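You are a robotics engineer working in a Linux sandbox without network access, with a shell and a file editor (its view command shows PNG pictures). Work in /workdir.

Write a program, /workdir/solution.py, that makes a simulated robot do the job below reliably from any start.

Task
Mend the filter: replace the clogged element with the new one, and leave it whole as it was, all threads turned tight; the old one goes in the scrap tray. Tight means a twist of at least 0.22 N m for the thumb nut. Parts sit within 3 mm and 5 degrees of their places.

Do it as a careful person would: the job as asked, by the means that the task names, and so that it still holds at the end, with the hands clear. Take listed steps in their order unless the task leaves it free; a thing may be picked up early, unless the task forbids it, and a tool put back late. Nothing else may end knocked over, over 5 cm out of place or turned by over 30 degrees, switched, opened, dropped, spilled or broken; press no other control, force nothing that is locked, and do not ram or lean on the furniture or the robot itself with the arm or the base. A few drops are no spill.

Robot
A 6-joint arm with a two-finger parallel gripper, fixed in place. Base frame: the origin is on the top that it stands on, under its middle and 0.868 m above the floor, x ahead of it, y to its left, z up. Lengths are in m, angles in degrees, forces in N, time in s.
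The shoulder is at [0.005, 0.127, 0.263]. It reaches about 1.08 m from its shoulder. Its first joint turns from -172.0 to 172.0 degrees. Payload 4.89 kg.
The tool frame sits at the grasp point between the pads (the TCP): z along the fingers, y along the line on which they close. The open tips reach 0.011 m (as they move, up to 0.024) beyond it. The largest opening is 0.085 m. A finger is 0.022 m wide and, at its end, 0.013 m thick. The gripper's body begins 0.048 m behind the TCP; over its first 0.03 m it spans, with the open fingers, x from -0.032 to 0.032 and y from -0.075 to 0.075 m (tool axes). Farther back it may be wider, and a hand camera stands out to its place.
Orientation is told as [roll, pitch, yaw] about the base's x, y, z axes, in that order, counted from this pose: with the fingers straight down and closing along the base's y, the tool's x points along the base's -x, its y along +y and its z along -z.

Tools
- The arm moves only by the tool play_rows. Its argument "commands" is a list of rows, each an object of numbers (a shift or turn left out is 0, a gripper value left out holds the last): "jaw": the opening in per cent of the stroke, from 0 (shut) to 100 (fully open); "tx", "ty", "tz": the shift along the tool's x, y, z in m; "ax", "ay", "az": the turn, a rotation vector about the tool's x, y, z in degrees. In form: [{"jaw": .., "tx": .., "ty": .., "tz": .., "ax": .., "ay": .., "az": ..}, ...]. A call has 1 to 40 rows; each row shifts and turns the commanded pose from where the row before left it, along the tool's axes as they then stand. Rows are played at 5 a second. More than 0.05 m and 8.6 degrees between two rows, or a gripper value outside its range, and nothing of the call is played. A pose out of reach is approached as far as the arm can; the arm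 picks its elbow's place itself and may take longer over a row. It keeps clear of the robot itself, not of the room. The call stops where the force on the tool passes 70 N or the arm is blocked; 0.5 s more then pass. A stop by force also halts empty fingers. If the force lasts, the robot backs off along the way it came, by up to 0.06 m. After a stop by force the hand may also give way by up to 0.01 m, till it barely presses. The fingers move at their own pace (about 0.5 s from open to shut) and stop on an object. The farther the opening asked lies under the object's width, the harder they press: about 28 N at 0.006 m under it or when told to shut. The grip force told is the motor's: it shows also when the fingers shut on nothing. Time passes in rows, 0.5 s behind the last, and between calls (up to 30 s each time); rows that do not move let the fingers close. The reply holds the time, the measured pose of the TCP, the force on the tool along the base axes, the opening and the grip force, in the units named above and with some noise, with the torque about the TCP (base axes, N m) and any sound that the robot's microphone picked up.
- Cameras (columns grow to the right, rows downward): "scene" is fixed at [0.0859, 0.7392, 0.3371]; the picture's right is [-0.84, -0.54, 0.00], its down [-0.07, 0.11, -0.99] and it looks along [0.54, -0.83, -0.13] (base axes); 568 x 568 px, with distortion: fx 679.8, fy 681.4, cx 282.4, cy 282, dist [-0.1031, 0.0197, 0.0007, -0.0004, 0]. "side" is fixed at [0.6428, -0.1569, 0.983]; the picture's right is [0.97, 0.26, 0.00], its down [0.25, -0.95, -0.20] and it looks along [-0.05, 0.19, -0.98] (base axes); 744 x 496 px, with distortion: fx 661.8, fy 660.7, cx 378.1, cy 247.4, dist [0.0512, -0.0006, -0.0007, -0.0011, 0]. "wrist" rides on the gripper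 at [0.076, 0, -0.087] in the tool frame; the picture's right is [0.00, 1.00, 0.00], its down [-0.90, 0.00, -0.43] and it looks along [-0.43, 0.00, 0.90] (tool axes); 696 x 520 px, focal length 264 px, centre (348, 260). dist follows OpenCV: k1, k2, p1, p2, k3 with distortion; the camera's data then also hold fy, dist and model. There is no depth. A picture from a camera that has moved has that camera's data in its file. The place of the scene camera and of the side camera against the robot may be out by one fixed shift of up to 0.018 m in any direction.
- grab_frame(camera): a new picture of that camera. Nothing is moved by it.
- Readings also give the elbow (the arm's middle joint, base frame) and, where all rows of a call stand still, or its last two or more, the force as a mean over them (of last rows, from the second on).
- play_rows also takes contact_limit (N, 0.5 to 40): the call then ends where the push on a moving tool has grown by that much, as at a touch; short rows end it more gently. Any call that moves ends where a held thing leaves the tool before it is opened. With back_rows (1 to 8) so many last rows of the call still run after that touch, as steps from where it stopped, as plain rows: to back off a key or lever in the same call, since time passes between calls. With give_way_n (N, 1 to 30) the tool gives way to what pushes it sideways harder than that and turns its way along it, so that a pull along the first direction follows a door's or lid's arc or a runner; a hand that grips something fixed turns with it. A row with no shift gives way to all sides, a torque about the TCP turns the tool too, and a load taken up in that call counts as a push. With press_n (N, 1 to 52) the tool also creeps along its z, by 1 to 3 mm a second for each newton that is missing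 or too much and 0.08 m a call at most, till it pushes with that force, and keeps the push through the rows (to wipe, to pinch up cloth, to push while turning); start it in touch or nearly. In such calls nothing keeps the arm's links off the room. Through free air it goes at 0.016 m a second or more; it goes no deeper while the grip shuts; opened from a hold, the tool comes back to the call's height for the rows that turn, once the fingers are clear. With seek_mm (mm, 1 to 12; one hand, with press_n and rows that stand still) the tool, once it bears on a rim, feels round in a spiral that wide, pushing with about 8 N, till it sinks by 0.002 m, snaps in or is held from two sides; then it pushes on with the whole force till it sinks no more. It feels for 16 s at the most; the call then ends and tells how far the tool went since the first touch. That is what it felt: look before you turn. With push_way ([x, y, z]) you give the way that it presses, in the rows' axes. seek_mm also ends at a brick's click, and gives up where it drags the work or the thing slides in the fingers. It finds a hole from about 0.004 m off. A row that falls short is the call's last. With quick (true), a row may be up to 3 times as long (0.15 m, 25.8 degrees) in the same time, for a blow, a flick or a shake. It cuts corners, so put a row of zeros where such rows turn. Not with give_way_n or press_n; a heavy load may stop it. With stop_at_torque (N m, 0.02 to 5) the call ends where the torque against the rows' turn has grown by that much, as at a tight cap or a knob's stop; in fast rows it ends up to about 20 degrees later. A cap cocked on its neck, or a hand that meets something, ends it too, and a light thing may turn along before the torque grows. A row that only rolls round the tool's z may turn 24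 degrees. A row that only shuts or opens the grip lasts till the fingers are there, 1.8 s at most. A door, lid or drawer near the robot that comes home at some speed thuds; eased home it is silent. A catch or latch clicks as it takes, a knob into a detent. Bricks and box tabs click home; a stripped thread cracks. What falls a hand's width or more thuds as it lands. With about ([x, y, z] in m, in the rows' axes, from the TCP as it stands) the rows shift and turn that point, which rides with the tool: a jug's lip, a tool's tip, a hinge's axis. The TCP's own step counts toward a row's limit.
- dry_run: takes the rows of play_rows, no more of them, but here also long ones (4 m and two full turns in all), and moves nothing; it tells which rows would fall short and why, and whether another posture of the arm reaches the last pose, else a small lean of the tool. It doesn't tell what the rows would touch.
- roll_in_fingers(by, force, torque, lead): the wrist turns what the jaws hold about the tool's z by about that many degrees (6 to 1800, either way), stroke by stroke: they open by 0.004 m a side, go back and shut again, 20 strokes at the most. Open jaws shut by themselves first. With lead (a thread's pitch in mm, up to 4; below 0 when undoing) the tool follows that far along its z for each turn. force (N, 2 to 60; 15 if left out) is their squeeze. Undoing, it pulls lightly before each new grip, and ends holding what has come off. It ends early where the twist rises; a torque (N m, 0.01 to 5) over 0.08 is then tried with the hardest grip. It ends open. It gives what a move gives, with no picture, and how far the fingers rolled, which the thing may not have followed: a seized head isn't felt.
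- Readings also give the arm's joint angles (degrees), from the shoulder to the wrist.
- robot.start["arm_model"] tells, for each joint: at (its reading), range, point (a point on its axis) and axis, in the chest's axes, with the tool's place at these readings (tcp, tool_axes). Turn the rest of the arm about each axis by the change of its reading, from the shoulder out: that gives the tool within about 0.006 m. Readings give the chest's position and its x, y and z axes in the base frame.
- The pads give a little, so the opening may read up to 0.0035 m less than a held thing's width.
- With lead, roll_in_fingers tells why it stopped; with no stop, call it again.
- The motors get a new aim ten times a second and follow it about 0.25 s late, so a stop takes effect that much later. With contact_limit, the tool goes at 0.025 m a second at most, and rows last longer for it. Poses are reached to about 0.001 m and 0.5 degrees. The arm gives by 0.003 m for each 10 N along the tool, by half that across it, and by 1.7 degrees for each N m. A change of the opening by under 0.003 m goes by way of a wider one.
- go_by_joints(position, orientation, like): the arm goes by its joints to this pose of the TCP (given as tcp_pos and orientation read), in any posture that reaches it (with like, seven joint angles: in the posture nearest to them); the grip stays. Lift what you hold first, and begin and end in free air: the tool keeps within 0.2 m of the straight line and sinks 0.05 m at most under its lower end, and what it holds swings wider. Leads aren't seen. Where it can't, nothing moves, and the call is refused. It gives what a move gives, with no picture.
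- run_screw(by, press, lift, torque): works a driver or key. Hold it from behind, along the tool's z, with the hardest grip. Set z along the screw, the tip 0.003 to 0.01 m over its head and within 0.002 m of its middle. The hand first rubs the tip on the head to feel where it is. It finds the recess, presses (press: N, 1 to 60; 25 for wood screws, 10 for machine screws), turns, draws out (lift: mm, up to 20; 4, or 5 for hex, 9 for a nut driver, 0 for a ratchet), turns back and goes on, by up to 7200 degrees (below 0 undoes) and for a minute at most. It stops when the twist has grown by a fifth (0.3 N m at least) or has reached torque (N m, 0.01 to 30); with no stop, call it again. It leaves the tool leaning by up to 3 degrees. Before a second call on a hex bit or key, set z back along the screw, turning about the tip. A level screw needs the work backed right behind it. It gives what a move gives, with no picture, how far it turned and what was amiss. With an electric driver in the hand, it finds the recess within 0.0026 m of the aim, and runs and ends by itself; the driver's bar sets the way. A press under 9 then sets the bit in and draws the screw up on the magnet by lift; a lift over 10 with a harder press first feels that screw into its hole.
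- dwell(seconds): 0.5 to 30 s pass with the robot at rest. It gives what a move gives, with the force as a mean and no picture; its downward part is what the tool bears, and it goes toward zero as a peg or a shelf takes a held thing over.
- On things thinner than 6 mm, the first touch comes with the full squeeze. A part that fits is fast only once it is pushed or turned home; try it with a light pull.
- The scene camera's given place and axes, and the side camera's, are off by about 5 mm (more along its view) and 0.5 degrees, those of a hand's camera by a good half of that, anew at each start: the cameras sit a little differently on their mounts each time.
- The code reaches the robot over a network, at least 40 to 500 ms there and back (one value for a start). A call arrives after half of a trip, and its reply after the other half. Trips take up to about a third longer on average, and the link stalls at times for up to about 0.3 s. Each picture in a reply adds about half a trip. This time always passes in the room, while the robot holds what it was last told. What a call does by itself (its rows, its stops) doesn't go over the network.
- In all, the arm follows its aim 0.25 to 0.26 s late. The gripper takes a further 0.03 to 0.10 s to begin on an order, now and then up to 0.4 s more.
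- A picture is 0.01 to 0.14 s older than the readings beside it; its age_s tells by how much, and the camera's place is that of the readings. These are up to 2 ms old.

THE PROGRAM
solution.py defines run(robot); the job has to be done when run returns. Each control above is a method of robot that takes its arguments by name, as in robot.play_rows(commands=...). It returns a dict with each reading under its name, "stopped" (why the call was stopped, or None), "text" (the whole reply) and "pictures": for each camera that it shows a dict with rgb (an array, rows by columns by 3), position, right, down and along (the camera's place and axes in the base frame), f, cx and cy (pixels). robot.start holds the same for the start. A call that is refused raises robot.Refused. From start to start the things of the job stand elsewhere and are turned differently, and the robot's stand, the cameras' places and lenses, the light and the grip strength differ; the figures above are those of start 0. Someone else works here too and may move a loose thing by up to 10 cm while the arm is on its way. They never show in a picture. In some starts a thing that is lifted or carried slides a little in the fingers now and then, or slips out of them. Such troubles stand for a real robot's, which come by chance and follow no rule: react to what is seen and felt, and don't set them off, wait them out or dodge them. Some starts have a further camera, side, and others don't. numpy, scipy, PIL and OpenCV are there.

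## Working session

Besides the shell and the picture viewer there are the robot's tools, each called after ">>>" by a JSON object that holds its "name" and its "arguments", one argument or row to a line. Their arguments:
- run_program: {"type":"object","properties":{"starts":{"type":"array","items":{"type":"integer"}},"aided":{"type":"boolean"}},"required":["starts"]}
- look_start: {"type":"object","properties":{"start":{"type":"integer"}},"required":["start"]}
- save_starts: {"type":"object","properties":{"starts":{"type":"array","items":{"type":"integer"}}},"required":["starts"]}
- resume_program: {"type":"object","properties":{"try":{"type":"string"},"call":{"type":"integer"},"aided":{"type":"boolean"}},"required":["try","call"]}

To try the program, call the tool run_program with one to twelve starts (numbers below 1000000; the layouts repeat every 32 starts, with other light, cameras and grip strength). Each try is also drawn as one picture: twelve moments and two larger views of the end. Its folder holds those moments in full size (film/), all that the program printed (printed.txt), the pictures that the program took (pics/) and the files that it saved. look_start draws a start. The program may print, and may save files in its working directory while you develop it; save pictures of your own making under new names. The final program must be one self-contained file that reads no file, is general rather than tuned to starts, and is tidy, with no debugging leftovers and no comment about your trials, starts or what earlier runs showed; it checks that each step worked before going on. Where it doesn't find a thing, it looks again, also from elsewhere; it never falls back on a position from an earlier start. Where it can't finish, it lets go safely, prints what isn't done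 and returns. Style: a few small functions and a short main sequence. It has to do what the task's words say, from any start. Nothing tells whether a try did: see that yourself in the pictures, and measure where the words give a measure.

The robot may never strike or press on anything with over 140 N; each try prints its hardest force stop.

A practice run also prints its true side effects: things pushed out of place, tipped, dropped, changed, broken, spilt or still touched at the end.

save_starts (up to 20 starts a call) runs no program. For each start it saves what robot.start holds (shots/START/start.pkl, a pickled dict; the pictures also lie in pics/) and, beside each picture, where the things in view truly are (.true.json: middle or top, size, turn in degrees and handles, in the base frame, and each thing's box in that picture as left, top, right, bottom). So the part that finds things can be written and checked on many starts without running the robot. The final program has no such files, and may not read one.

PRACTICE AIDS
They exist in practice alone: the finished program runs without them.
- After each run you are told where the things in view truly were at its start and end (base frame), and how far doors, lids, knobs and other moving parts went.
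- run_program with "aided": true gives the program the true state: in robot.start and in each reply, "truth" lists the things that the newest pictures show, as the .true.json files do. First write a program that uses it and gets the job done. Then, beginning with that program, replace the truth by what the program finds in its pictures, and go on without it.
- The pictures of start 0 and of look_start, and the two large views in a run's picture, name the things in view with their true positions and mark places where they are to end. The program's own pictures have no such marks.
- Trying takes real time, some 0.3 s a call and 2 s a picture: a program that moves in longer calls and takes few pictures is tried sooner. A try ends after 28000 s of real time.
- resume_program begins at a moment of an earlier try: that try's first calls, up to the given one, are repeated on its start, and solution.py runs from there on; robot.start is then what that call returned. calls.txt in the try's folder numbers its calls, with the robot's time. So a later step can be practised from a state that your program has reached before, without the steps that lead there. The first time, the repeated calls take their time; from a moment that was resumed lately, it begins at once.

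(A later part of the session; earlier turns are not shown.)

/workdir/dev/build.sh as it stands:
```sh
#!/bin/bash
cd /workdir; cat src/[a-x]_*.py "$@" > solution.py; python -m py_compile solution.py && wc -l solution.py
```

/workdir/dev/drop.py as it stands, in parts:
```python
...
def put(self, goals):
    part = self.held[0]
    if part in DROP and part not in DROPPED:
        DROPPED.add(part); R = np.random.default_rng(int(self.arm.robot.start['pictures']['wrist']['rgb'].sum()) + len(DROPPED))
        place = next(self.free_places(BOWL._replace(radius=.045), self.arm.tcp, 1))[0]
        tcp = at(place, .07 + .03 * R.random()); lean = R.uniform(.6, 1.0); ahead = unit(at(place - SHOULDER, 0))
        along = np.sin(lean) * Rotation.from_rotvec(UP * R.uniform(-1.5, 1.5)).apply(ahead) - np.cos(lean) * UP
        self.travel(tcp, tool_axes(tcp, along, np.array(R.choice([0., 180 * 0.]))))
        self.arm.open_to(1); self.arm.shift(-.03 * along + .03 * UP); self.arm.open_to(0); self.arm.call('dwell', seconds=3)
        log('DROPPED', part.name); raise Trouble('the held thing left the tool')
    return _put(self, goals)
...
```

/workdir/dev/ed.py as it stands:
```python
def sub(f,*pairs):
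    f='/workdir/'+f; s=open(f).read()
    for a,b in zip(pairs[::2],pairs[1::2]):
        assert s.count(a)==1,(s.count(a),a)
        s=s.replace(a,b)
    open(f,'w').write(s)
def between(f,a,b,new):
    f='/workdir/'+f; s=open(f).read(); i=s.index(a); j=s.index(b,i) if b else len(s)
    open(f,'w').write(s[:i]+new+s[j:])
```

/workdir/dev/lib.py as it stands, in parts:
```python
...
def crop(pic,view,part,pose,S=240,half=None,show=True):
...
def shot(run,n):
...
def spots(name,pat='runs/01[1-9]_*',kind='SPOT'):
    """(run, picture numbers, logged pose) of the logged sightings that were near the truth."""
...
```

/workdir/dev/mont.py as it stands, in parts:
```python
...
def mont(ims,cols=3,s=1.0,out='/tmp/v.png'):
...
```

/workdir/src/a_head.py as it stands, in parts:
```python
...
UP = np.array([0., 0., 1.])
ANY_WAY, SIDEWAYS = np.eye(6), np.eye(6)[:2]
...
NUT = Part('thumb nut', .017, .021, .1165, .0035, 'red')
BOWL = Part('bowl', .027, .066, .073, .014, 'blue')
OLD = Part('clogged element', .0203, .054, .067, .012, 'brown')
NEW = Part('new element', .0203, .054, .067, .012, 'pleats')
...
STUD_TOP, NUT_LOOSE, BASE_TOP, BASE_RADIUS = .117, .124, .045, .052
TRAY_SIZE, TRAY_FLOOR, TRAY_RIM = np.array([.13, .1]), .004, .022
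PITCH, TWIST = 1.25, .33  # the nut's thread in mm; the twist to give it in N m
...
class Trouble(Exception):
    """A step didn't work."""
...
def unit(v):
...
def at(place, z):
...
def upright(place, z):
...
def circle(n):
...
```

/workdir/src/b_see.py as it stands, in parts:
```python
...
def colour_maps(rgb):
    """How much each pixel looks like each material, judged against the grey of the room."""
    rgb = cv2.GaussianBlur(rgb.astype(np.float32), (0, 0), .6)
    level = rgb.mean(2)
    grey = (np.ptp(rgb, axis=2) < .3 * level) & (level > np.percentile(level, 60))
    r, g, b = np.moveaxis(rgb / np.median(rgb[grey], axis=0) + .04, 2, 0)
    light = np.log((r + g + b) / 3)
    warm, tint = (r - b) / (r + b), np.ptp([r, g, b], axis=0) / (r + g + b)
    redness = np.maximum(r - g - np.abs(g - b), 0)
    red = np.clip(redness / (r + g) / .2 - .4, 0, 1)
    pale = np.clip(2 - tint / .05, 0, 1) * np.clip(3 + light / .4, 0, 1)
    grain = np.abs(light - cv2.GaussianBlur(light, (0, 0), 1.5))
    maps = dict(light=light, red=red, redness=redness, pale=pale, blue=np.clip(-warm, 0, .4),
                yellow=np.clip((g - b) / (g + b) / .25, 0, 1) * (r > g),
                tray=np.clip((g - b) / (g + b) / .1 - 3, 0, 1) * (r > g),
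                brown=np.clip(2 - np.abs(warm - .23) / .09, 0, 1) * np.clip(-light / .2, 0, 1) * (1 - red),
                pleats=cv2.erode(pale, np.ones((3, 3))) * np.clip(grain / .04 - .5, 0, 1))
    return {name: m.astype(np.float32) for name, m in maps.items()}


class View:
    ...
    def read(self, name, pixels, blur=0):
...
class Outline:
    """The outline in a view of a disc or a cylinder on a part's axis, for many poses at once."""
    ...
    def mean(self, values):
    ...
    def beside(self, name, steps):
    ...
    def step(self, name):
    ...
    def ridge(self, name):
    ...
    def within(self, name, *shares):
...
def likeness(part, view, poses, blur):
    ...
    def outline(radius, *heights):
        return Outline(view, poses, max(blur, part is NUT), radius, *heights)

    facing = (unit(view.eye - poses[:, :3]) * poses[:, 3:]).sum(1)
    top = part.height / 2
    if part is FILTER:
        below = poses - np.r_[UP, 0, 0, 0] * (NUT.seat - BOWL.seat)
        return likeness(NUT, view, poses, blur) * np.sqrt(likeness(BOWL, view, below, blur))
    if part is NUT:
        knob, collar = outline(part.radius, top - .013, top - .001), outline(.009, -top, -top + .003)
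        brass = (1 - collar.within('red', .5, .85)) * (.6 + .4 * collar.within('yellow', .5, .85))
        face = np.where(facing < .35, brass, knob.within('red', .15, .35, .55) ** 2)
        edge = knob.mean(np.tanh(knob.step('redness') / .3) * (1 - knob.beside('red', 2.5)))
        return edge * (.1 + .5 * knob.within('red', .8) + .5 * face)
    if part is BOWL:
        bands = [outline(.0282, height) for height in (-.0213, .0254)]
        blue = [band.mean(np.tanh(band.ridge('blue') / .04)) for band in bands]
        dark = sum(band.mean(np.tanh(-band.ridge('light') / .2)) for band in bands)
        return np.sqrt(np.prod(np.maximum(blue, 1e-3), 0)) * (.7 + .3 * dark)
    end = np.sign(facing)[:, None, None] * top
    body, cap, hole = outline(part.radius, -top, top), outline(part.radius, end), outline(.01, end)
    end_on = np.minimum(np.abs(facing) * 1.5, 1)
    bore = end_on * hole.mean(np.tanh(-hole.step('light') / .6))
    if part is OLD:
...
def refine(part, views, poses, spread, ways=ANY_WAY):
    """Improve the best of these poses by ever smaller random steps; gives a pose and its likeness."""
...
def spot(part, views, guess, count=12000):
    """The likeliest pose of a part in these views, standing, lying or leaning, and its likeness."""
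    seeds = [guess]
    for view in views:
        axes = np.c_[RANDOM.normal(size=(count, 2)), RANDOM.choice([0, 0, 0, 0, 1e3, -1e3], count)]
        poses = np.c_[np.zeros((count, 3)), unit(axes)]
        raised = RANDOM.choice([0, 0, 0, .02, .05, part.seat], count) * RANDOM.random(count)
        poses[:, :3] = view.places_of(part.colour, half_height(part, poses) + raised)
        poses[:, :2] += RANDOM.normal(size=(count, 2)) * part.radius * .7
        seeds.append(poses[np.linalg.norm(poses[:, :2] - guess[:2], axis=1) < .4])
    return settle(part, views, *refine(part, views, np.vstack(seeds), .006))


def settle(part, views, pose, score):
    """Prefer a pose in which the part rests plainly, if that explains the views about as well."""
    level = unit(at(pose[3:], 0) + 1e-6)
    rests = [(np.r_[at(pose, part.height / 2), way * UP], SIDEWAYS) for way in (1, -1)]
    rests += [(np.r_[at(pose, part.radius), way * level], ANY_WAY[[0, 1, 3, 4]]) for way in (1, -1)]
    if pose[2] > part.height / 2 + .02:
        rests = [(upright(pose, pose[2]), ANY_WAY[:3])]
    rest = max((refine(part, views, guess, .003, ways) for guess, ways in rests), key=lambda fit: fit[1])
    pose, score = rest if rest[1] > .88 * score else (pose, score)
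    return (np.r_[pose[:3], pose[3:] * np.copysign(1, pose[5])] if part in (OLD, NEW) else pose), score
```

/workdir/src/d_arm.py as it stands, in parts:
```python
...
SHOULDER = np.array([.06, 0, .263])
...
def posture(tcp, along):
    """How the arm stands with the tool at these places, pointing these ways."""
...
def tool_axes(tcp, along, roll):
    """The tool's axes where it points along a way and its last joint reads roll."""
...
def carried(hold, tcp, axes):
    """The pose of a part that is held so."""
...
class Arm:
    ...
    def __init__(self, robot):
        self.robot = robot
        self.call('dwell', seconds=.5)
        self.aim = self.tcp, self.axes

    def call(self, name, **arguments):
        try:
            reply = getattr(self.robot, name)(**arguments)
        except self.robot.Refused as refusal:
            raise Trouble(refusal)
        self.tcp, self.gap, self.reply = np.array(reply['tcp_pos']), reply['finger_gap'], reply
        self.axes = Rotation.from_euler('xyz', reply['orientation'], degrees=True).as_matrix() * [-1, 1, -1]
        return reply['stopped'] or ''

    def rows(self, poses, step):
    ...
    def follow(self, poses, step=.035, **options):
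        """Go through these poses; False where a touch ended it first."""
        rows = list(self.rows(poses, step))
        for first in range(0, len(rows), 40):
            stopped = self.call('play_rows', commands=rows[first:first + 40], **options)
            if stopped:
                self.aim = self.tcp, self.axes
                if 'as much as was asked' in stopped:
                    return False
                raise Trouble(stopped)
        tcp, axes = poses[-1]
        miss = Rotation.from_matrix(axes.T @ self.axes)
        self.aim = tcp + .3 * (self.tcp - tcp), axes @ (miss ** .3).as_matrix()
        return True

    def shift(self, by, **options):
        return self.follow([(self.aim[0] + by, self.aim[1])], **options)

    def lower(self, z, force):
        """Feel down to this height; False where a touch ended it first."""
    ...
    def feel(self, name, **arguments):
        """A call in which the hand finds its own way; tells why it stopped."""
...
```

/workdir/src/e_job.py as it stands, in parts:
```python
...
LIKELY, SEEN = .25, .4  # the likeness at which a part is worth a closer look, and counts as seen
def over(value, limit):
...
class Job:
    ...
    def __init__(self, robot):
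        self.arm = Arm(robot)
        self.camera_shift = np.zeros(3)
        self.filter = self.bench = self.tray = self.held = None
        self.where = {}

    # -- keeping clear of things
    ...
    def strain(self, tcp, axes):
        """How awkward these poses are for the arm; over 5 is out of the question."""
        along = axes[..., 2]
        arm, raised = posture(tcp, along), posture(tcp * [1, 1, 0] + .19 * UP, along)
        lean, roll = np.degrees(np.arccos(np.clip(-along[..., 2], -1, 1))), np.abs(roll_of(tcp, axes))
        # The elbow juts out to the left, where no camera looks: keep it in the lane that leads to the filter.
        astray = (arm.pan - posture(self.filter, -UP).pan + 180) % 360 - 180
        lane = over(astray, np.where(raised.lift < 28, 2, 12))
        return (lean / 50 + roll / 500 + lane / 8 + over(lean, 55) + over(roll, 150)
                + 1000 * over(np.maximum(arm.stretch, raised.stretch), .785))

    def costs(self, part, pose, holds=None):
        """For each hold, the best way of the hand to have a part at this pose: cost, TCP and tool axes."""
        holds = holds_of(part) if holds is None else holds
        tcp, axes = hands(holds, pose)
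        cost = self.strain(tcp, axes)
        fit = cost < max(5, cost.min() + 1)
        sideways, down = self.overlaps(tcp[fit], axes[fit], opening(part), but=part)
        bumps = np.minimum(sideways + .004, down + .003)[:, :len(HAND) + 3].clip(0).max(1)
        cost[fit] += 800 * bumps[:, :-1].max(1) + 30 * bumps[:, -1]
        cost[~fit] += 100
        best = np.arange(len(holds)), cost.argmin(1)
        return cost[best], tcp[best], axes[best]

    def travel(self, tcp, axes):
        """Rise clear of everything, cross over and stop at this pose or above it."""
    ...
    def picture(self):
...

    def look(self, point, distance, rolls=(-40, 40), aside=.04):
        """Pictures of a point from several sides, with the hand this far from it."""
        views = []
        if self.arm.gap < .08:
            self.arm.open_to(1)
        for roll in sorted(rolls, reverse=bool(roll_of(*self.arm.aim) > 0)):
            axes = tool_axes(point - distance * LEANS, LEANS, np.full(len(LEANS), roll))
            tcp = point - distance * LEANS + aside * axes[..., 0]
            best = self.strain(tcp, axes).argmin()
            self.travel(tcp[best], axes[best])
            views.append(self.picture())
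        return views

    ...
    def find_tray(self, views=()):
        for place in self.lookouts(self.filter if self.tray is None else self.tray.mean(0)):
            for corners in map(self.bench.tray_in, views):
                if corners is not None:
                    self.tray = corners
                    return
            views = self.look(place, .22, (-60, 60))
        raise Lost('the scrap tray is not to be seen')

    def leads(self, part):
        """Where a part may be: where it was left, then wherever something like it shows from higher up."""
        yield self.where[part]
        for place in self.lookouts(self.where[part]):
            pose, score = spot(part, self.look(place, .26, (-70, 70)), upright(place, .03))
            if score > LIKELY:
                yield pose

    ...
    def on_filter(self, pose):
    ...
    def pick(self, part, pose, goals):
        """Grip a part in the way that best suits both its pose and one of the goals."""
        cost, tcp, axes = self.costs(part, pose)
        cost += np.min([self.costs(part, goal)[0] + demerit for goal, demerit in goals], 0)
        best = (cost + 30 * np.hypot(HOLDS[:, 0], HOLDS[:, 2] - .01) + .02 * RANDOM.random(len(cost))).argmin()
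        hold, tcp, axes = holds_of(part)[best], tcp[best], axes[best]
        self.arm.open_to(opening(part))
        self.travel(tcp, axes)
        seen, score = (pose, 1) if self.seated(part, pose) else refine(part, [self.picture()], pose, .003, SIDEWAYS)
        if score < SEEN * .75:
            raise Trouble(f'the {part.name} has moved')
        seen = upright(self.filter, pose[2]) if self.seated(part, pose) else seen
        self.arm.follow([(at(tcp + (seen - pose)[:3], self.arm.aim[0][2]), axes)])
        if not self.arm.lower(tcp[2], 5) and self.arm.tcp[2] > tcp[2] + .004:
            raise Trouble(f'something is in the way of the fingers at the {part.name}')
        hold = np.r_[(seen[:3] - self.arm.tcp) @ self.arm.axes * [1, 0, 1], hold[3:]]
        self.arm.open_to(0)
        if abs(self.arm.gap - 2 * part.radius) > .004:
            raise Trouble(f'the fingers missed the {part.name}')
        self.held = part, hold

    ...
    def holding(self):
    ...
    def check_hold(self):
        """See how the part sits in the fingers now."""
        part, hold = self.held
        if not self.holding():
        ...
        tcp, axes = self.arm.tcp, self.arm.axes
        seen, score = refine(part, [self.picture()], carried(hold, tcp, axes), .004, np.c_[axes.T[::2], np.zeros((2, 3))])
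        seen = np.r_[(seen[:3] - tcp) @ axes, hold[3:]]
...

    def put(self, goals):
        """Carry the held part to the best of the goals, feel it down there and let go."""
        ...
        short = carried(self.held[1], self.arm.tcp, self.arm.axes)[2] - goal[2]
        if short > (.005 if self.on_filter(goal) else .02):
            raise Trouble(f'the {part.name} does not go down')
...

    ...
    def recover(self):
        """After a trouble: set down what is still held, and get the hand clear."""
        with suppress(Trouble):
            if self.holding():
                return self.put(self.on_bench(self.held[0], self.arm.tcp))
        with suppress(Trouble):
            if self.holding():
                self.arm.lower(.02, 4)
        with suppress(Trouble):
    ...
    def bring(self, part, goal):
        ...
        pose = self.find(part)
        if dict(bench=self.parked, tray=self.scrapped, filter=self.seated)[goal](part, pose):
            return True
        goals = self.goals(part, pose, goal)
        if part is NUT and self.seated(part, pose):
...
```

View /tmp/v.png

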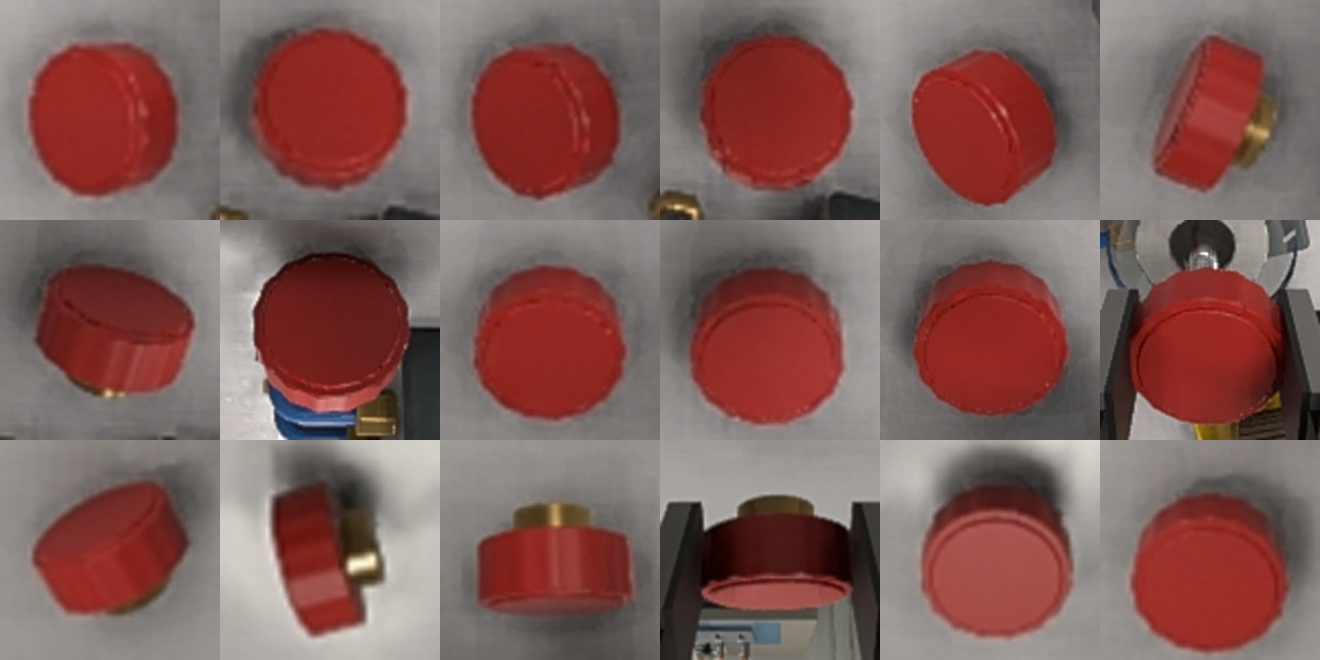

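```bash
cd /workdir; cat > /tmp/e1.py <<'EOF'
exec(open('/workdir/dev/ed.py').read())
sub('src/b_see.py', "maps = dict(light=light, red=red,", "maps = dict(light=light, seam=np.clip(grain / .03, 0, 1), red=red,")
between('src/b_see.py', "        knob, collar = outline", "    if part is BOWL:", '''        knob, collar = outline(part.radius, top - .013, top - .001), outline(.009, -top, -top + .003)
        lid = outline(.0152, top - .0005)
        brass = (1 - collar.within('red', .5, .85)) * (.4 + .6 * collar.within('brass', .5, .85))
        face = np.where(facing < .35, brass, knob.within('red', .15, .35, .55) ** 2 * (.6 + .5 * lid.mean(lid.beside('seam', 0))))
        edge = knob.mean(np.tanh(knob.step('redness') / .3) * (1 - knob.beside('red', 2.5)))
        return edge * (.1 + .4 * knob.within('red', .8) + .6 * face)
''')
sub('src/b_see.py', "yellow=np.clip((g - b) / (g + b) / .25, 0, 1) * (r > g),", "brass=np.maximum(np.clip((g - b) / (g + b) / .2, 0, 1) * (r > g), rgb[..., 1] > 245),")
between('src/b_see.py', "def settle(", None, '''def settle(part, views, pose, score):
    """Prefer a pose in which the part rests plainly, if that explains the views about as well."""
    level = unit(at(pose[3:], 0) + 1e-6)
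    rests = [(np.r_[at(pose, part.height / 2), way * UP], SIDEWAYS) for way in (1, -1)]
    rests += [(np.r_[at(pose, part.radius), way * level], ANY_WAY[[0, 1, 3, 4]]) for way in (1, -1)]
    if part is NUT:
        rests.append((np.array([[*at(pose, .0138), *way * .67, .74] for way in circle(12)]), ANY_WAY[[0, 1, 3, 4]]))
    if pose[2] > part.height / 2 + .02:
        rests = [(upright(pose, pose[2]), ANY_WAY[:3])]
    rest = max((refine(part, views, guess, .003, ways) for guess, ways in rests), key=lambda fit: fit[1])
    pose, score = rest if rest[1] > .88 * score else (pose, score)
    axis = unit(pose[3:] * ([0, 0, 1] if abs(pose[5]) > .97 else [1, 1, 0] if abs(pose[5]) < .2 else 1))
    return np.r_[pose[:3], axis * (np.copysign(1, axis[2]) if part in (OLD, NEW) else 1)], score


def lid_end(views, pose):
    """The bowl's bands look the same either way round; tell its ends apart by the clear rim and the hole in the lid."""
    fit, _ = refine(BOWL, views, pose, .002, ANY_WAY[:3])
    poses = np.array([fit, np.r_[fit[:3] + (BANDS[0] + BANDS[1]) * fit[3:], -fit[3:]]])
    signs = 0
    for view in views:
        hole, body = Outline(view, poses, 0, .0045, .031), Outline(view, poses, 0, .0272, -.033, .031)
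        signs += hole.mean(np.tanh(hole.step('light') / .05)) / 2 - body.mean(np.tanh(body.step('light') / .05))
    best = poses[signs.argmax()]
    return np.r_[at(best, pose[2]), best[3:]]
''')
sub('src/b_see.py', "for height in (-.0213, .0254)]", "for height in BANDS]",
 "    return settle(part, views, *refine(part, views, np.vstack(seeds), .006))\n", """    pose, score = settle(part, views, *refine(part, views, np.vstack(seeds), .006))
    return (lid_end(views, pose) if part is BOWL and pose[2] < BASE_TOP else pose), score
""")
sub('src/a_head.py', "TRAY_SIZE, TRAY_FLOOR", "BANDS = -.0213, .0254  # the heights of the bowl's two blue bands over its middle\nTRAY_SIZE, TRAY_FLOOR")
EOF
python /tmp/e1.py; cat > dev/t8.py <<'EOF'
exec(open('/workdir/dev/lib.py').read())
from multiprocessing import Pool
name=sys.argv[1]; part={p.name:p for p in (NUT,BOWL,OLD,NEW)}[name]
def one(a):
    r,ns,p,s,e,t1,t2=a
    S=[shot(r,n) for n in ns]; t=S[-1][2].get(part) or S[0][2].get(part)
    if t is None: return None
    c=np.array(t['centre']); q,sc=spot(part,[x[1] for x in S],np.r_[c+[.004,-.004,0],UP]); e=(q[:3]-c)*1000; tl=np.degrees(np.arccos(np.clip(q[5],-1,1)))
    t2=t['tilt'] if part in (NUT,BOWL) else min(t['tilt'],180-t['tilt'])
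    return r[5:],ns,np.round(e,1),round(tl),t2,round(float(sc),2),round(float(c[2]),3)
L=list(spots(name,sys.argv[2] if len(sys.argv)>2 else 'runs/01[1-9]_*'))
with Pool(2) as P: R=[x for x in P.map(one,L) if x]
G={}
for x in R:
    if np.abs(x[2]).max()>3 or abs(x[3]-x[4])>8 or x[5]<.4: print(*x)
    else: G.setdefault((round(x[4]/45)*45,x[6]>.05),[]).append(np.r_[x[2],x[5]])
for k,v in G.items(): print(k,len(v),'mean',np.round(np.mean(v,0),2),'std',np.round(np.std(v,0),2),'min',np.min(v,0)[3])
EOF
time OMP_NUM_THREADS=1 python dev/t8.py 'thumb nut'
```

```text
015_start47 [127, 129] [0.5 0.1 2.8] 33 0 0.89 0.011
015_start48 [37, 39] [-0.1  0.3  2.8] 22 0 0.89 0.011
015_start48 [204, 206] [-0.2  0.4  3.5] 180 180 0.75 0.011
015_start48 [268, 270] [-1.7 -0.8  4.9] 180 180 0.68 0.011
016_start65 [40, 42] [-1.  -0.1  2.8] 22 0 0.99 0.011
(0, True) 24 mean [ 0.2  -0.37  0.71  0.94] std [0.85 0.71 1.19 0.05] min 0.83
(0, False) 16 mean [ 0.22 -0.46 -0.09  0.9 ] std [0.94 0.76 1.09 0.03] min 0.84
(180, False) 9 mean [ 1.69  0.54 -0.5   0.66] std [0.73 0.23 0.   0.05] min 0.55
(45, False) 3 mean [-0.73 -0.93 -0.2   0.95] std [0.33 0.69 0.   0.02] min 0.92
(90, False) 3 mean [ 0.27 -1.07  0.    0.79] std [0.87 0.5  0.   0.03] min 0.75
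real	2m58.721s
user	5m20.341s
sys	0m10.601s
```

```bash
cd /workdir; cat > /tmp/e1.py <<'EOF'
exec(open('/workdir/dev/ed.py').read())
sub('src/b_see.py', "for way in circle(12)]), ANY_WAY[[0, 1, 3, 4]]))", "for way in circle(36)]), SIDEWAYS))")
EOF
python /tmp/e1.py; cat > /tmp/a.py <<'EOF'
exec(open('/workdir/dev/lib.py').read())
for r,ns,p,s,e,t1,t2 in spots('thumb nut'):
    if t2>60 or p[2]>.05: continue
    V=[shot(r,n)[1] for n in ns]
    a=refine(NUT,V,upright(p,.0105),.003,SIDEWAYS); b=refine(NUT,V,np.array([[*at(p,.0138),*w*.67,.74] for w in circle(36)]),.003,SIDEWAYS)
    c=refine(NUT,V,a[0],.004)
    print(r[5:],ns,t2,'%.2f %.2f'%(a[1],b[1]),'free %.2f %.0f'%(c[1],np.degrees(np.arccos(c[0][5]))))
EOF
python /tmp/a.py
```

```text
011_start0 [37, 39] 0 0.93 0.88 free 0.94 3
011_start0 [133, 135] 0 0.93 0.87 free 0.93 3
011_start47 [39, 41] 0 0.84 0.81 free 0.84 7
015_start41 [37, 39] 0 0.91 0.85 free 0.92 13
015_start41 [127, 129] 0 0.94 0.89 free 0.94 3
015_start47 [37, 39] 0 0.87 0.83 free 0.88 18
015_start47 [127, 129] 0 0.88 0.87 free 0.89 21
015_start48 [37, 39] 0 0.86 0.86 free 0.90 21
015_start48 [127, 129] 0 0.90 0.88 free 0.91 8
015_start53 [37, 39] 0 0.88 0.81 free 0.89 5
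015_start53 [135, 137] 0 0.84 0.74 free 0.89 6
016_start64 [40, 42] 0 0.92 0.88 free 0.98 19
016_start64 [44, 46] 0 0.91 0.89 free 0.92 11
016_start64 [244, 246] 0 0.89 0.87 free 0.90 5
016_start65 [40, 42] 0 0.96 0.96 free 0.99 22
016_start65 [44, 46] 0 0.96 0.91 free 0.97 6
016_start65 [199, 201] 0 0.90 0.83 free 0.91 1
016_start69 [39, 41] 42 0.92 0.95 free 0.96 32
016_start69 [43, 45] 42 0.92 0.96 free 0.97 33
016_start69 [190, 192] 42 0.81 0.91 free 0.89 24
016_start69 [221, 223] 0 0.89 0.86 free 0.90 1
016_start80 [60, 62] 0 0.88 0.88 free 0.91 8
```

```bash
cd /workdir; cat > /tmp/a.py <<'EOF'
exec(open('/workdir/dev/lib.py').read())
_l=likeness
def mk(kind):
    def L(part,view,poses,blur):
        top=.0105
        knob=Outline(view,poses,max(blur,1),.017,top-.013,top-.001); lid=Outline(view,poses,blur,.0152,top-.0005)
        w=lid.beside('red',4).clip(0,1)**2*lid.weight
        if kind==0: cue=(w*lid.beside('seam',0)).sum(1)/(w.sum(1)+.05)
        if kind==1: cue=(w*np.tanh(-lid.ridge('light')/.04)).sum(1)/(w.sum(1)+.05)
        if kind==2: cue=(w*lid.beside('seam',0)).sum(1)/(w.sum(1)+.05)-lid.within('seam',.4,.55,.7,.8)
        if kind==3: cue=lid.mean(lid.beside('seam',0))-lid.within('seam',.4,.55,.7,.8)
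        edge = knob.mean(np.tanh(knob.step('redness') / .3) * (1 - knob.beside('red', 2.5)))
        return edge*(.7+.4*cue)
    return L
for r,ns,p,s,e,t1,t2 in spots('thumb nut'):
    if t2>60 or p[2]>.05: continue
    V=[shot(r,n)[1] for n in ns]; o=[]
    for k in range(4):
        likeness=mk(k)
        a=refine(NUT,V,upright(p,.0105),.003,SIDEWAYS); b=refine(NUT,V,np.array([[*at(p,.0138),*w*.67,.74] for w in circle(36)]),.003,SIDEWAYS)
        o.append('%.2f %5.2f'%(a[1],a[1]-b[1]))
    print(r[5:],t2,' | '.join(o))
EOF
python /tmp/a.py
```

```text
011_start0 0 0.83  0.13 | 0.76  0.12 | 0.77  0.17 | 0.83  0.10
011_start0 0 0.82  0.14 | 0.74  0.14 | 0.77  0.17 | 0.84  0.11
011_start47 0 0.77  0.10 | 0.57 -0.07 | 0.73  0.13 | 0.78  0.06
015_start41 0 0.82  0.12 | 0.62 -0.03 | 0.76  0.16 | 0.80  0.10
015_start41 0 0.84  0.13 | 0.65 -0.01 | 0.78  0.17 | 0.84  0.11
015_start47 0 0.79  0.12 | 0.48 -0.14 | 0.74  0.15 | 0.80  0.07
015_start47 0 0.80  0.13 | 0.49 -0.16 | 0.74  0.15 | 0.80  0.04
015_start48 0 0.78  0.11 | 0.51 -0.12 | 0.72  0.15 | 0.78  0.05
015_start48 0 0.79  0.11 | 0.49 -0.16 | 0.73  0.13 | 0.80  0.05
015_start53 0 0.83  0.15 | 0.65  0.03 | 0.78  0.18 | 0.82  0.12
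015_start53 0 0.78  0.15 | 0.64  0.07 | 0.73  0.17 | 0.76  0.12
016_start64 0 0.73  0.09 | 0.51 -0.10 | 0.65  0.10 | 0.78  0.03
016_start64 0 0.77  0.11 | 0.54 -0.08 | 0.71  0.12 | 0.81  0.05
016_start64 0 0.77  0.10 | 0.56 -0.08 | 0.73  0.13 | 0.80  0.06
016_start65 0 0.80  0.11 | 0.57 -0.08 | 0.71  0.11 | 0.83  0.02
016_start65 0 0.83  0.14 | 0.69  0.05 | 0.76  0.16 | 0.85  0.09
016_start65 0 0.80  0.17 | 0.76  0.17 | 0.74  0.20 | 0.80  0.13
016_start69 42 0.67 -0.05 | 0.61 -0.05 | 0.58 -0.05 | 0.76 -0.08
016_start69 42 0.68 -0.12 | 0.64 -0.08 | 0.59 -0.15 | 0.75 -0.10
016_start69 42 0.61 -0.17 | 0.53 -0.11 | 0.54 -0.19 | 0.67 -0.14
016_start69 0 0.78  0.13 | 0.60 -0.02 | 0.74  0.16 | 0.80  0.08
016_start80 0 0.80  0.10 | 0.64  0.01 | 0.75  0.14 | 0.78  0.06
```

```bash
cd /workdir; cat > /tmp/e1.py <<'EOF'
exec(open('/workdir/dev/ed.py').read())
sub('src/b_see.py', "        lid = outline(.0152, top - .0005)\n", """        lid = Outline(view, poses, blur, .0152, top - .0005)
        inner = lid.beside('red', 4) ** 2
        seam = lid.mean(inner * lid.beside('seam', 0)) / (lid.mean(inner) + .05)
""", "(.6 + .5 * lid.mean(lid.beside('seam', 0)))", "(.55 + .65 * seam)")
sub('src/e_job.py', "rolls=(-40, 40)", "rolls=(-80, 80)", "self.look(place, .26, (-70, 70))", "self.look(place, .26)", "self.look(place, .22, (-60, 60))", "self.look(place, .22)")
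EOF
python /tmp/e1.py; cat > dev/hold.py <<'EOF'
import glob,re,sys,numpy as np
for r in sorted(glob.glob(sys.argv[1])):
    o=[]
    for l in open(r+'/log.txt'):
        m=re.match(r'FIT check_hold (.*?) \[(\d+)\] (\[.*?\]) ([\d.]+) err (\[.*?\]) tilt (\d+)/(\d+)',l)
        if m:
            d,e=np.array(eval(m[3])),np.array(eval(m[5])); t=d-e
            if np.linalg.norm(t)>3 or np.linalg.norm(e)>3: print(r[5:],m[1][:5],m[2],'true',np.round(t,1),'fit err',e,m[4],m[7])
EOF
python dev/hold.py 'runs/01[1-6]_*' 2>&1 | head -50; cat > /tmp/a.py <<'EOF'
exec(open('/workdir/dev/lib.py').read())
ims=[]
for r,n,P in [('016_start64',188,NEW),('016_start64',210,NEW),('015_start48',93,NEW),('015_start41',93,NEW),('015_start53',101,NEW),('011_start0',93,NEW),('015_start48',71,OLD),('015_start48',115,BOWL)]:
    p,v,T=shot(r,n); t=T[P]; ims.append(crop(p,v,P,np.r_[t['centre'],UP],S=300,half=.05))
mont(ims,4)
EOF
python /tmp/a.py
```

```text
011_start0 thumb 143 true [-3.1  0.4 -1.2] fit err [ 2.7 -0.3 -2.8] 0.45 4
011_start47 thumb 30 true [ 0.1 -0.6 -2.3] fit err [ 2.9 -0.2 -3.7] 0.27 0
015_start41 thumb 30 true [ 0.   0.  -5.1] fit err [-0.3  0.1 -0.5] 0.7 1
015_start41 bowl 50 true [-1.3 -0.6 -0.5] fit err [-2.1  1.5  2.6] 0.22 0
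015_start47 thumb 30 true [ 0.4 -1.  -3.7] fit err [1.6 0.5 1.4] 0.69 1
015_start47 clogg 71 true [ 0.5 -0.1  1.2] fit err [ 3.9 -1.1 -2.1] 0.24 0
015_start48 thumb 30 true [ 0.7  0.2 -6. ] fit err [-0.2 -0.3  1.4] 0.6 1
015_start48 new e 93 true [ 1.  0. -1.] fit err [ 4.8 -1.6 -3.1] 0.59 0
015_start48 thumb 197 true [ 27.9  -1.4 -17.8] fit err [-1.5  1.2 -5. ] 0.27 180
015_start48 thumb 218 true [-0.1 -0.1  4.2] fit err [-5.4  0.1 -2.5] 0.3 166
015_start48 thumb 248 true [-0.4 -0.2  4.3] fit err [-5.4  0.2 -2.2] 0.35 167
015_start48 thumb 278 true [ 1.7 -0.6  1.5] fit err [-0.4  0.3 -4.6] 0.44 177
015_start53 thumb 30 true [ 0.3 -0.5 -8.7] fit err [-1.5  1.8  0.3] 0.39 2
016_start64 clogg 143 true [-2.9  1.  -1.2] fit err [ 1.2 -0.5 -0.3] 0.46 4
016_start64 new e 188 true [ 0.   0.1 -0.8] fit err [ 7.4 -2.4 -4.4] 0.53 5
016_start64 new e 193 true [-6.2  4.3  6.2] fit err [ 5.2 -3.7 -0.9] 0.5 6
016_start64 new e 210 true [-2.4 -0.6 -0.8] fit err [-2.8  2.   6. ] 0.38 0
016_start69 new e 156 true [ 0.3 -1.3 -0.3] fit err [-1.   2.6  4.3] 0.46 0
016_start69 bowl 178 true [-1.6  2.2 -1.6] fit err [ 0.8 -0.8 -1.2] 0.75 1
016_start69 thumb 214 true [0.1 0.7 4.9] fit err [-0.2 -0.8  0.2] 0.73 1
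016_start80 thumb 53 true [-0.5  1.   1.7] fit err [0.5 4.6 1.2] 0.43 1
016_start80 bowl 96 true [-0.8 -0.1  0.2] fit err [ 3.6 -0.7 -0.4] 0.81 1
016_start80 clogg 162 true [0.  3.1 0.6] fit err [-0.  -0.1  2.1] 0.47 90
```

View /tmp/v.png

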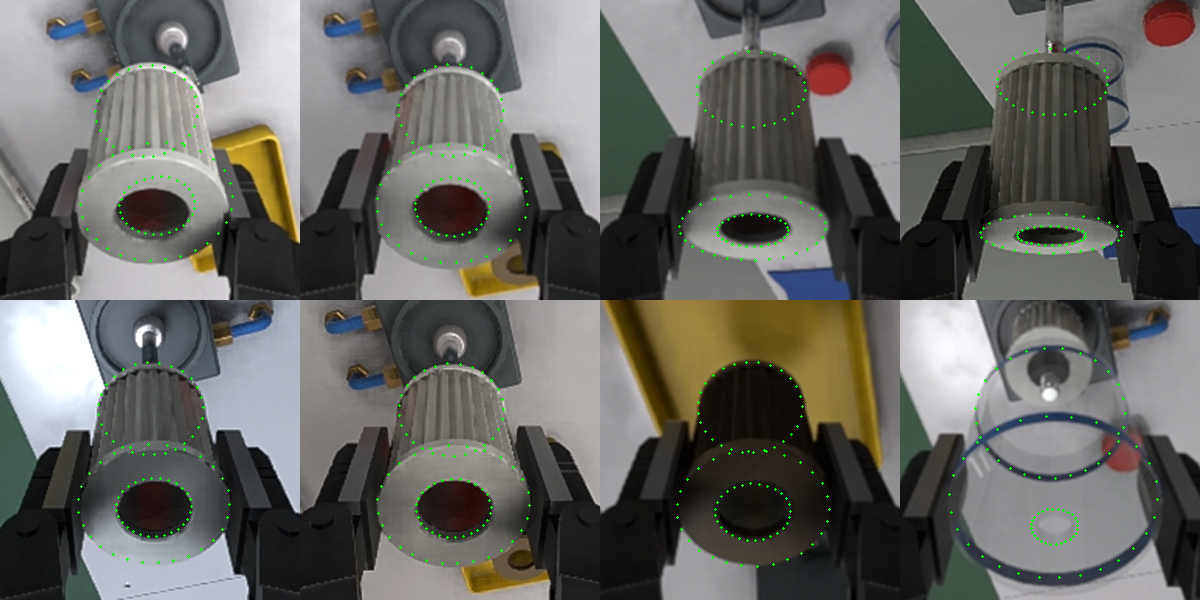

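```bash
cd /workdir; cat > /tmp/e1.py <<'EOF'
exec(open('/workdir/dev/ed.py').read())
sub('src/d_arm.py', "        return reply['stopped'] or ''\n", "        return reply['stopped'] or ''.join(key for key in reply if key.startswith('out of reach'))\n",
"        self.robot = robot\n", "        self.robot, self.blocked_at = robot, []\n",
'''        rows = list(self.rows(poses, step))
        for first in range(0, len(rows), 40):
            stopped = self.call('play_rows', commands=rows[first:first + 40], **options)
            if stopped:
                self.aim = self.tcp, self.axes
                if 'as much as was asked' in stopped:
                    return False
                raise Trouble(stopped)
''', '''        rows, poses = list(self.rows(poses, step)), [self.aim, *poses]
        for first in range(0, len(rows), 40):
            stopped = self.feel('play_rows', commands=rows[first:first + 40], **options)
            if 'as much as was asked' in stopped:
                return False
            if 'blocked' in stopped:
                self.back_out(poses)
            if stopped:
                raise Trouble(stopped)
''', '''    def shift(self, by''', '''    def back_out(self, poses):
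        """Go back the way the arm came, and remember how it stood when it met something."""
        self.blocked_at.append(self.reply['joint angles'][:2])
        reached = np.argmin([np.linalg.norm(tcp - self.tcp) + np.linalg.norm(axes - self.axes) / 5 for tcp, axes in poses])
        self.feel('play_rows', commands=list(self.rows(poses[:max(reached, 1)][::-1], .025))[:40])

    def shift(self, by''')
between('src/e_job.py', "        # The elbow juts", "    def costs(", '''        # The elbow juts out to the left, where no camera looks: keep it in the lane that leads to the filter.
        astray = (arm.pan - posture(self.filter, -UP).pan + 180) % 360 - 180
        lane = over(astray, 2 + .35 * over(np.minimum(arm.lift, raised.lift), 12))
        blocked = sum(over(6, np.hypot(arm.pan - pan, arm.lift - lift)) for pan, lift in self.arm.blocked_at)
        reach = 10 * over(np.maximum(arm.stretch, raised.stretch), .785) + over(.22, np.minimum(arm.stretch, raised.stretch))
        return lean / 50 + roll / 500 + over(lean, 55) + over(roll, 150) + lane / 3 + blocked + 100 * reach

''')
between('src/e_job.py', "        seen, score = refine(part, [self.picture()], carried(hold", "    def put(", '''        pose = carried(hold, tcp, axes)
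        seen, score = refine(part, [self.picture()], pose, .005, ANY_WAY[2:3])
        if score > LIKELY and abs(seen[2] - pose[2]) > .003:
            self.held = part, np.r_[(seen[:3] - tcp) @ axes, hold[3:]]

''')
sub('src/e_job.py', '"""See how the part sits in the fingers now."""', '"""See whether the part has slid down in the fingers."""',
 "if short > (.005 if self.on_filter(goal) else .02):", "if short > (.003 if part is NUT and self.on_filter(goal) else .015):",
 "if score < SEEN * .75:", "if score < LIKELY:")
sub('dev/drop.py', """        tcp = at(place, .07 + .03 * R.random()); lean = R.uniform(.6, 1.0); ahead = unit(at(place - SHOULDER, 0))
        along = np.sin(lean) * Rotation.from_rotvec(UP * R.uniform(-1.5, 1.5)).apply(ahead) - np.cos(lean) * UP
        self.travel(tcp, tool_axes(tcp, along, np.array(R.choice([0., 180 * 0.]))))
""", """        tcp = at(place, .08 + .04 * R.random()); lean = R.uniform(.75, .95)
        A = np.c_[circle(24) * np.sin(lean), np.full(24, -np.cos(lean))]; T = np.tile(tcp, (24, 1))
        along = A[(self.strain(T, tool_axes(T, A, np.zeros(24))) + .3 * R.random(24)).argmin()]
        self.travel(tcp, tool_axes(tcp, along, np.array(0.)))
""")
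EOF
python /tmp/e1.py; sed -n '/def follow/,/def back_out/p' src/d_arm.py; dev/build.sh dev/harness.py dev/drop.py
```

```text
    def follow(self, poses, step=.035, **options):
        """Go through these poses; False where a touch ended it first."""
        rows, poses = list(self.rows(poses, step)), [self.aim, *poses]
        for first in range(0, len(rows), 40):
            stopped = self.feel('play_rows', commands=rows[first:first + 40], **options)
            if 'as much as was asked' in stopped:
                return False
            if 'blocked' in stopped:
                self.back_out(poses)
            if stopped:
                raise Trouble(stopped)
        tcp, axes = poses[-1]
        miss = Rotation.from_matrix(axes.T @ self.axes)
        self.aim = tcp + .3 * (self.tcp - tcp), axes @ (miss ** .3).as_matrix()
        return True

    def back_out(self, poses):
888 solution.py
```

```bash
cd /workdir; cat > /tmp/e1.py <<'EOF'
exec(open('/workdir/dev/ed.py').read())
sub('src/e_job.py', "        self.where = {}\n", "        self.where, self.fallen = {}, set()\n",
'''        with suppress(Trouble):
            if self.holding():
                self.arm.lower(.02, 4)
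''', '''        with suppress(Trouble):
            if self.holding():
                self.arm.lower(.02, 4)
            elif self.held:
                self.fallen.add(self.held[0])
''', '''        if dict(bench=self.parked, tray=self.scrapped, filter=self.seated)[goal](part, pose):
            return True
''', '''        there = dict(bench=self.parked, tray=self.scrapped, filter=self.seated)[goal](part, pose)
        if there and (goal == 'bench' or part not in self.fallen):
            return True
        self.fallen.discard(part)
''')
EOF
python /tmp/e1.py; dev/build.sh dev/harness.py dev/drop.py
```

```text
892 solution.py
```

>>> {"name": "run_program", "arguments": {
  "starts": [112,66,77,70],
  "aided": true
}}

```text
start 112: the program ran to its end; ended at 510 s after 112 calls; force stops 0; side effects: none; picture: runs/019_start112/film.png
truly, at the start (base frame, m): element middle [1.01, -0.006, 0.027], turned -109.0 degrees; filter bowl middle [0.8, 0.015, 0.073], turned 0.0 degrees; thumb nut middle [0.8, 0.015, 0.116], turned 0.0 degrees; clogged element middle [0.8, 0.015, 0.067], turned 0.0 degrees; scrap tray top [0.63, 0.01, 0.004], turned 0.0 degrees; black plate middle [0.484, 0.25, 0.008], turned 0.0 degrees; black plate middle [0.41, 0.25, 0.008], turned -2.0 degrees; infeed tray middle [0.41, 0.25, 0.007], turned 0.0 degrees; engraved plate middle [0.615, 0.25, 0.008], turned 1.0 degrees; black plate middle [0.335, 0.25, 0.008], turned 1.0 degrees; buffer tray middle [0.48, 0.44, 0.007], turned 0.0 degrees; outfeed tray middle [0.69, 0.25, 0.007], turned 0.0 degrees; engraving bit middle [0.682, 0.46, 0.032], turned 0.0 degrees; engraving bit middle [0.714, 0.46, 0.032], turned 0.0 degrees; scrap tray middle [0.63, 0.01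, 0.011], turned 0.0 degrees; engraving bit middle [0.746, 0.46, 0.032], turned 0.0 degrees
truly, at the end (base frame, m): element middle [1.01, -0.006, 0.027], turned -109.0 degrees; filter bowl middle [0.8, 0.015, 0.073], turned 0.0 degrees; thumb nut middle [1.225, 0.054, 0.017], turned -172.0 degrees; clogged element middle [0.8, 0.015, 0.067], turned 0.0 degrees; scrap tray top [0.63, 0.01, 0.004], turned 0.0 degrees; sponge middle [1.16, 0.23, 0.016]; sanding block middle [1.0, 0.23, 0.015], turned 4.0 degrees; gauge lift lever middle [1.008, 0.421, 0.148], turned to -0.0 degrees (shut 0.0, open 50.0); bench scale tare button middle [1.235, 0.374, 0.019], slid to -0.0 (shut 0.0, open 0.002); chip brush middle [0.845, 0.275, 0.008], turned 90.0 degrees; pressboard lot tag middle [1.38, 0.276, 0.001], turned 3.0 degrees; gauge plunger middle [0.96, 0.44, 0.069], slid to -0.0 (shut 0.0, open 0.026); bench scale middle [1.18, 0.46, 0.009], turned 0.0 degrees; microfibre cloth middle [1.476, 0.067, 0.003]
truly, parts that move: top tool cabinet drawer slides from 0 (shut) to 375 (open) mm: 0 at the start, 0 to 0 on the way, 0 at the end; second tool cabinet drawer slides from 0 (shut) to 375 (open) mm: 0 at the start, 0 to 0 on the way, 0 at the end; gauge lift lever turns from 0 (shut) to 50 (open) degrees: -0 at the start, -0 to -0 on the way, -0 at the end; gauge plunger slides from 0 (shut) to 26 (open) mm: -0 at the start, -0 to -0 on the way, -0 at the end; bench scale tare button slides from 0 (shut) to 2 (open) mm: -0 at the start, -0 to -0 on the way, -0 at the end
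Trying again: the held thing left the tool
Trying again: out of reach, approached as far as the arm can
Trying again: out of reach, approached as far as the arm can
Trying again: out of reach, approached as far as the arm can
Trying again: out of reach, approached as far as the arm can
Trying again: out of reach, approached as far as the arm can
Trying again: out of reach, approached as far as the arm can
Trying again: out of reach, approached as far as the arm can
Trying again: out of reach, approached as far as the arm can
Trying again: out of reach, approached as far as the arm can
Stopped: too many attempts. Not done: taking the nut off, taking the bowl off, scrapping the clogged element, fitting the new element, fitting the bowl, fitting and tightening the nut, checking the scrap tray

start 66: the program ran to its end; ended at 1235 s after 392 calls; force stops 2, the hardest at 107 N; side effects: none; picture: runs/019_start66/film.png
truly, at the start (base frame, m): element middle [0.437, 0.003, 0.027], turned -120.0 degrees; filter bowl middle [0.65, 0.035, 0.073], turned -180.0 degrees; thumb nut middle [0.65, 0.035, 0.116], turned -180.0 degrees; clogged element middle [0.65, 0.035, 0.067], turned -180.0 degrees; scrap tray top [0.82, 0.04, 0.004], turned -180.0 degrees; sanding block middle [0.45, -0.18, 0.015], turned -176.0 degrees
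truly, at the end (base frame, m): element middle [0.65, 0.035, 0.067], turned -77.0 degrees; filter bowl middle [0.65, 0.034, 0.073], turned 65.0 degrees; thumb nut middle [0.65, 0.035, 0.116], turned -76.0 degrees; clogged element middle [0.818, 0.045, 0.031], turned 179.0 degrees; scrap tray top [0.82, 0.04, 0.004], turned 180.0 degrees; scrap tray middle [0.82, 0.04, 0.011], turned 180.0 degrees; engraved plate middle [0.835, -0.2, 0.008], turned -179.0 degrees; outfeed tray middle [0.76, -0.2, 0.007], turned 180.0 degrees; black plate middle [0.966, -0.2, 0.008], turned -179.0 degrees; black plate middle [1.04, -0.2, 0.008], turned 178.0 degrees; chip brush middle [0.605, -0.225, 0.008], turned -90.0 degrees; infeed tray middle [1.04, -0.2, 0.007], turned -180.0 degrees; top tool cabinet drawer middle [0.665, 0.009, -0.169], slid to 0.0 (shut 0.0, open 0.375); black plate middle [1.115, -0.2, 0.008], turned -179.0 degrees; sanding block middle [0.45, -0.18, 0.015], turned -176.0 degrees; engraving bit middle [0.768, -0.41, 0.032], turned -180.0 degrees
truly, parts that move: top tool cabinet drawer slides from 0 (shut) to 375 (open) mm: 0 at the start, 0 to 0 on the way, 0 at the end; second tool cabinet drawer slides from 0 (shut) to 375 (open) mm: 0 at the start, 0 to 0 on the way, 0 at the end; gauge lift lever turns from 0 (shut) to 50 (open) degrees: -0 at the start, -0 to -0 on the way, -0 at the end; gauge plunger slides from 0 (shut) to 26 (open) mm: -0 at the start, -0 to -0 on the way, -0 at the end; bench scale tare button slides from 0 (shut) to 2 (open) mm: -0 at the start, -0 to -0 on the way, -0 at the end
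Trying again: stopped in row 5: the held thing left the tool; the commanded pose is now the measured one
Trying again: stopped in row 3: the force on the tool passed its limit at 92 N (the readings are from after the stop); the commanded pose is now the measured one
Trying again: the held thing left the tool
Trying again: stopped in row 8: the held thing left the tool; the commanded pose is now the measured one
Trying again: the held thing left the tool
Trying again: stopped in row 8: the held thing left the tool; the commanded pose is now the measured one
The filter is mended.

start 77: the program ran to its end; ended at 808 s after 246 calls; force stops 0; side effects: pressed on guard with the arm or base; picture: runs/019_start77/film.png
truly, at the start (base frame, m): element middle [1.011, 0.025, 0.027], turned -153.0 degrees; filter bowl middle [0.8, 0.015, 0.073], turned 0.0 degrees; thumb nut middle [0.8, 0.015, 0.116], turned 0.0 degrees; clogged element middle [0.8, 0.015, 0.067], turned 0.0 degrees; scrap tray top [0.63, 0.01, 0.004], turned 0.0 degrees; scrap tray middle [0.63, 0.01, 0.011], turned 0.0 degrees
truly, at the end (base frame, m): element middle [0.462, 0.06, 0.02], turned -103.0 degrees; filter bowl middle [0.928, -0.019, 0.033], turned 15.0 degrees; thumb nut middle [0.928, 0.118, 0.011], turned 144.0 degrees; clogged element middle [0.624, 0.011, 0.024], turned 1.0 degrees; scrap tray top [0.63, 0.01, 0.004], turned 0.0 degrees; scrap tray middle [0.63, 0.01, 0.011], turned 0.0 degrees; black plate middle [0.484, 0.25, 0.008], turned 0.0 degrees; black plate middle [0.41, 0.25, 0.008], turned -2.0 degrees; infeed tray middle [0.41, 0.25, 0.007], turned 0.0 degrees; black plate middle [0.335, 0.25, 0.008], turned 1.0 degrees; engraved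 plate middle [0.615, 0.25, 0.008], turned 1.0 degrees; outfeed tray middle [0.69, 0.25, 0.007], turned 0.0 degrees
truly, parts that move: top tool cabinet drawer slides from 0 (shut) to 375 (open) mm: 0 at the start, 0 to 0 on the way, 0 at the end; second tool cabinet drawer slides from 0 (shut) to 375 (open) mm: 0 at the start, 0 to 0 on the way, 0 at the end; gauge lift lever turns from 0 (shut) to 50 (open) degrees: -0 at the start, -0 to -0 on the way, -0 at the end; gauge plunger slides from 0 (shut) to 26 (open) mm: -0 at the start, -0 to -0 on the way, -0 at the end; bench scale tare button slides from 0 (shut) to 2 (open) mm: -0 at the start, -0 to -0 on the way, -0 at the end
Trying again: stopped in row 7: the held thing left the tool; the commanded pose is now the measured one
Trying again: the held thing left the tool
Trying again: the bowl has moved
Trying again: the held thing left the tool
Trying again: the held thing left the tool
Trying again: stopped in row 24: the arm was blocked (upper arm on something outside); the commanded pose is now the measured one
Trying again: stopped in row 17: the arm was blocked (upper arm on something outside); the commanded pose is now the measured one
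Trying again: stopped in row 17: the arm was blocked (upper arm on something outside); the commanded pose is now the measured one
Trying again: stopped in row 17: the arm was blocked (upper arm on something outside); the commanded pose is now the measured one
Trying again: stopped in row 17: the arm was blocked (upper arm on something outside); the commanded pose is now the measured one
Trying again: stopped in row 18: the arm was blocked (upper arm on something outside); the commanded pose is now the measured one
Trying again: stopped in row 17: the arm was blocked (upper arm on something outside); the commanded pose is now the measured one
Trying again: stopped in row 17: the arm was blocked (upper arm on something outside); the commanded pose is now the measured one
Trying again: stopped in row 17: the arm was blocked (upper arm on something outside); the commanded pose is now the measured one
Stopped: too many attempts. Not done: fitting the new element, fitting the bowl, fitting and tightening the nut, checking the scrap tray

start 70: the program ran to its end; ended at 656 s after 195 calls; force stops 0; side effects: none; picture: runs/019_start70/film.png
truly, at the start (base frame, m): element middle [0.112, 0.654, 0.027], turned -148.0 degrees; filter bowl middle [0.015, 0.7, 0.073], turned -90.0 degrees; thumb nut middle [0.015, 0.7, 0.116], turned -90.0 degrees; clogged element middle [0.015, 0.7, 0.067], turned -90.0 degrees; scrap tray top [0.01, 0.87, 0.004], turned -90.0 degrees
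truly, at the end (base frame, m): element middle [0.112, 0.654, 0.027], turned -148.0 degrees; filter bowl middle [0.047, 0.45, 0.033], turned 148.0 degrees; thumb nut middle [0.04, 0.531, 0.011], turned 162.0 degrees; clogged element middle [0.027, 0.353, 0.02], turned -57.0 degrees; scrap tray top [0.01, 0.87, 0.004], turned -90.0 degrees; sponge middle [0.23, 0.34, 0.016]; sanding block middle [0.23, 0.5, 0.015], turned -86.0 degrees; bench scale tare button middle [0.374, 0.265, 0.019], slid to -0.0 (shut 0.0, open 0.002); microfibre cloth middle [0.067, 0.024, 0.003]; gauge lift lever middle [0.421, 0.492, 0.148], turned to -0.0 degrees (shut 0.0, open 50.0)
truly, parts that move: gauge lift lever turns from 0 (shut) to 50 (open) degrees: -0 at the start, -0 to -0 on the way, -0 at the end; top tool cabinet drawer slides from 0 (shut) to 375 (open) mm: 0 at the start, 0 to 0 on the way, 0 at the end; gauge plunger slides from 0 (shut) to 26 (open) mm: -0 at the start, -0 to -0 on the way, -0 at the end; bench scale tare button slides from 0 (shut) to 2 (open) mm: -0 at the start, -0 to -0 on the way, -0 at the end
Trying again: the held thing left the tool
Trying again: the held thing left the tool
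Trying again: the held thing left the tool
Trying again: out of reach, approached as far as the arm can
Trying again: out of reach, approached as far as the arm can
Trying again: out of reach, approached as far as the arm can
Trying again: out of reach, approached as far as the arm can
Trying again: out of reach, approached as far as the arm can
Trying again: out of reach, approached as far as the arm can
Trying again: out of reach, approached as far as the arm can
Trying again: out of reach, approached as far as the arm can
Trying again: out of reach, approached as far as the arm can
Stopped: too many attempts. Not done: scrapping the clogged element, fitting the new element, fitting the bowl, fitting and tightening the nut, checking the scrap tray
```

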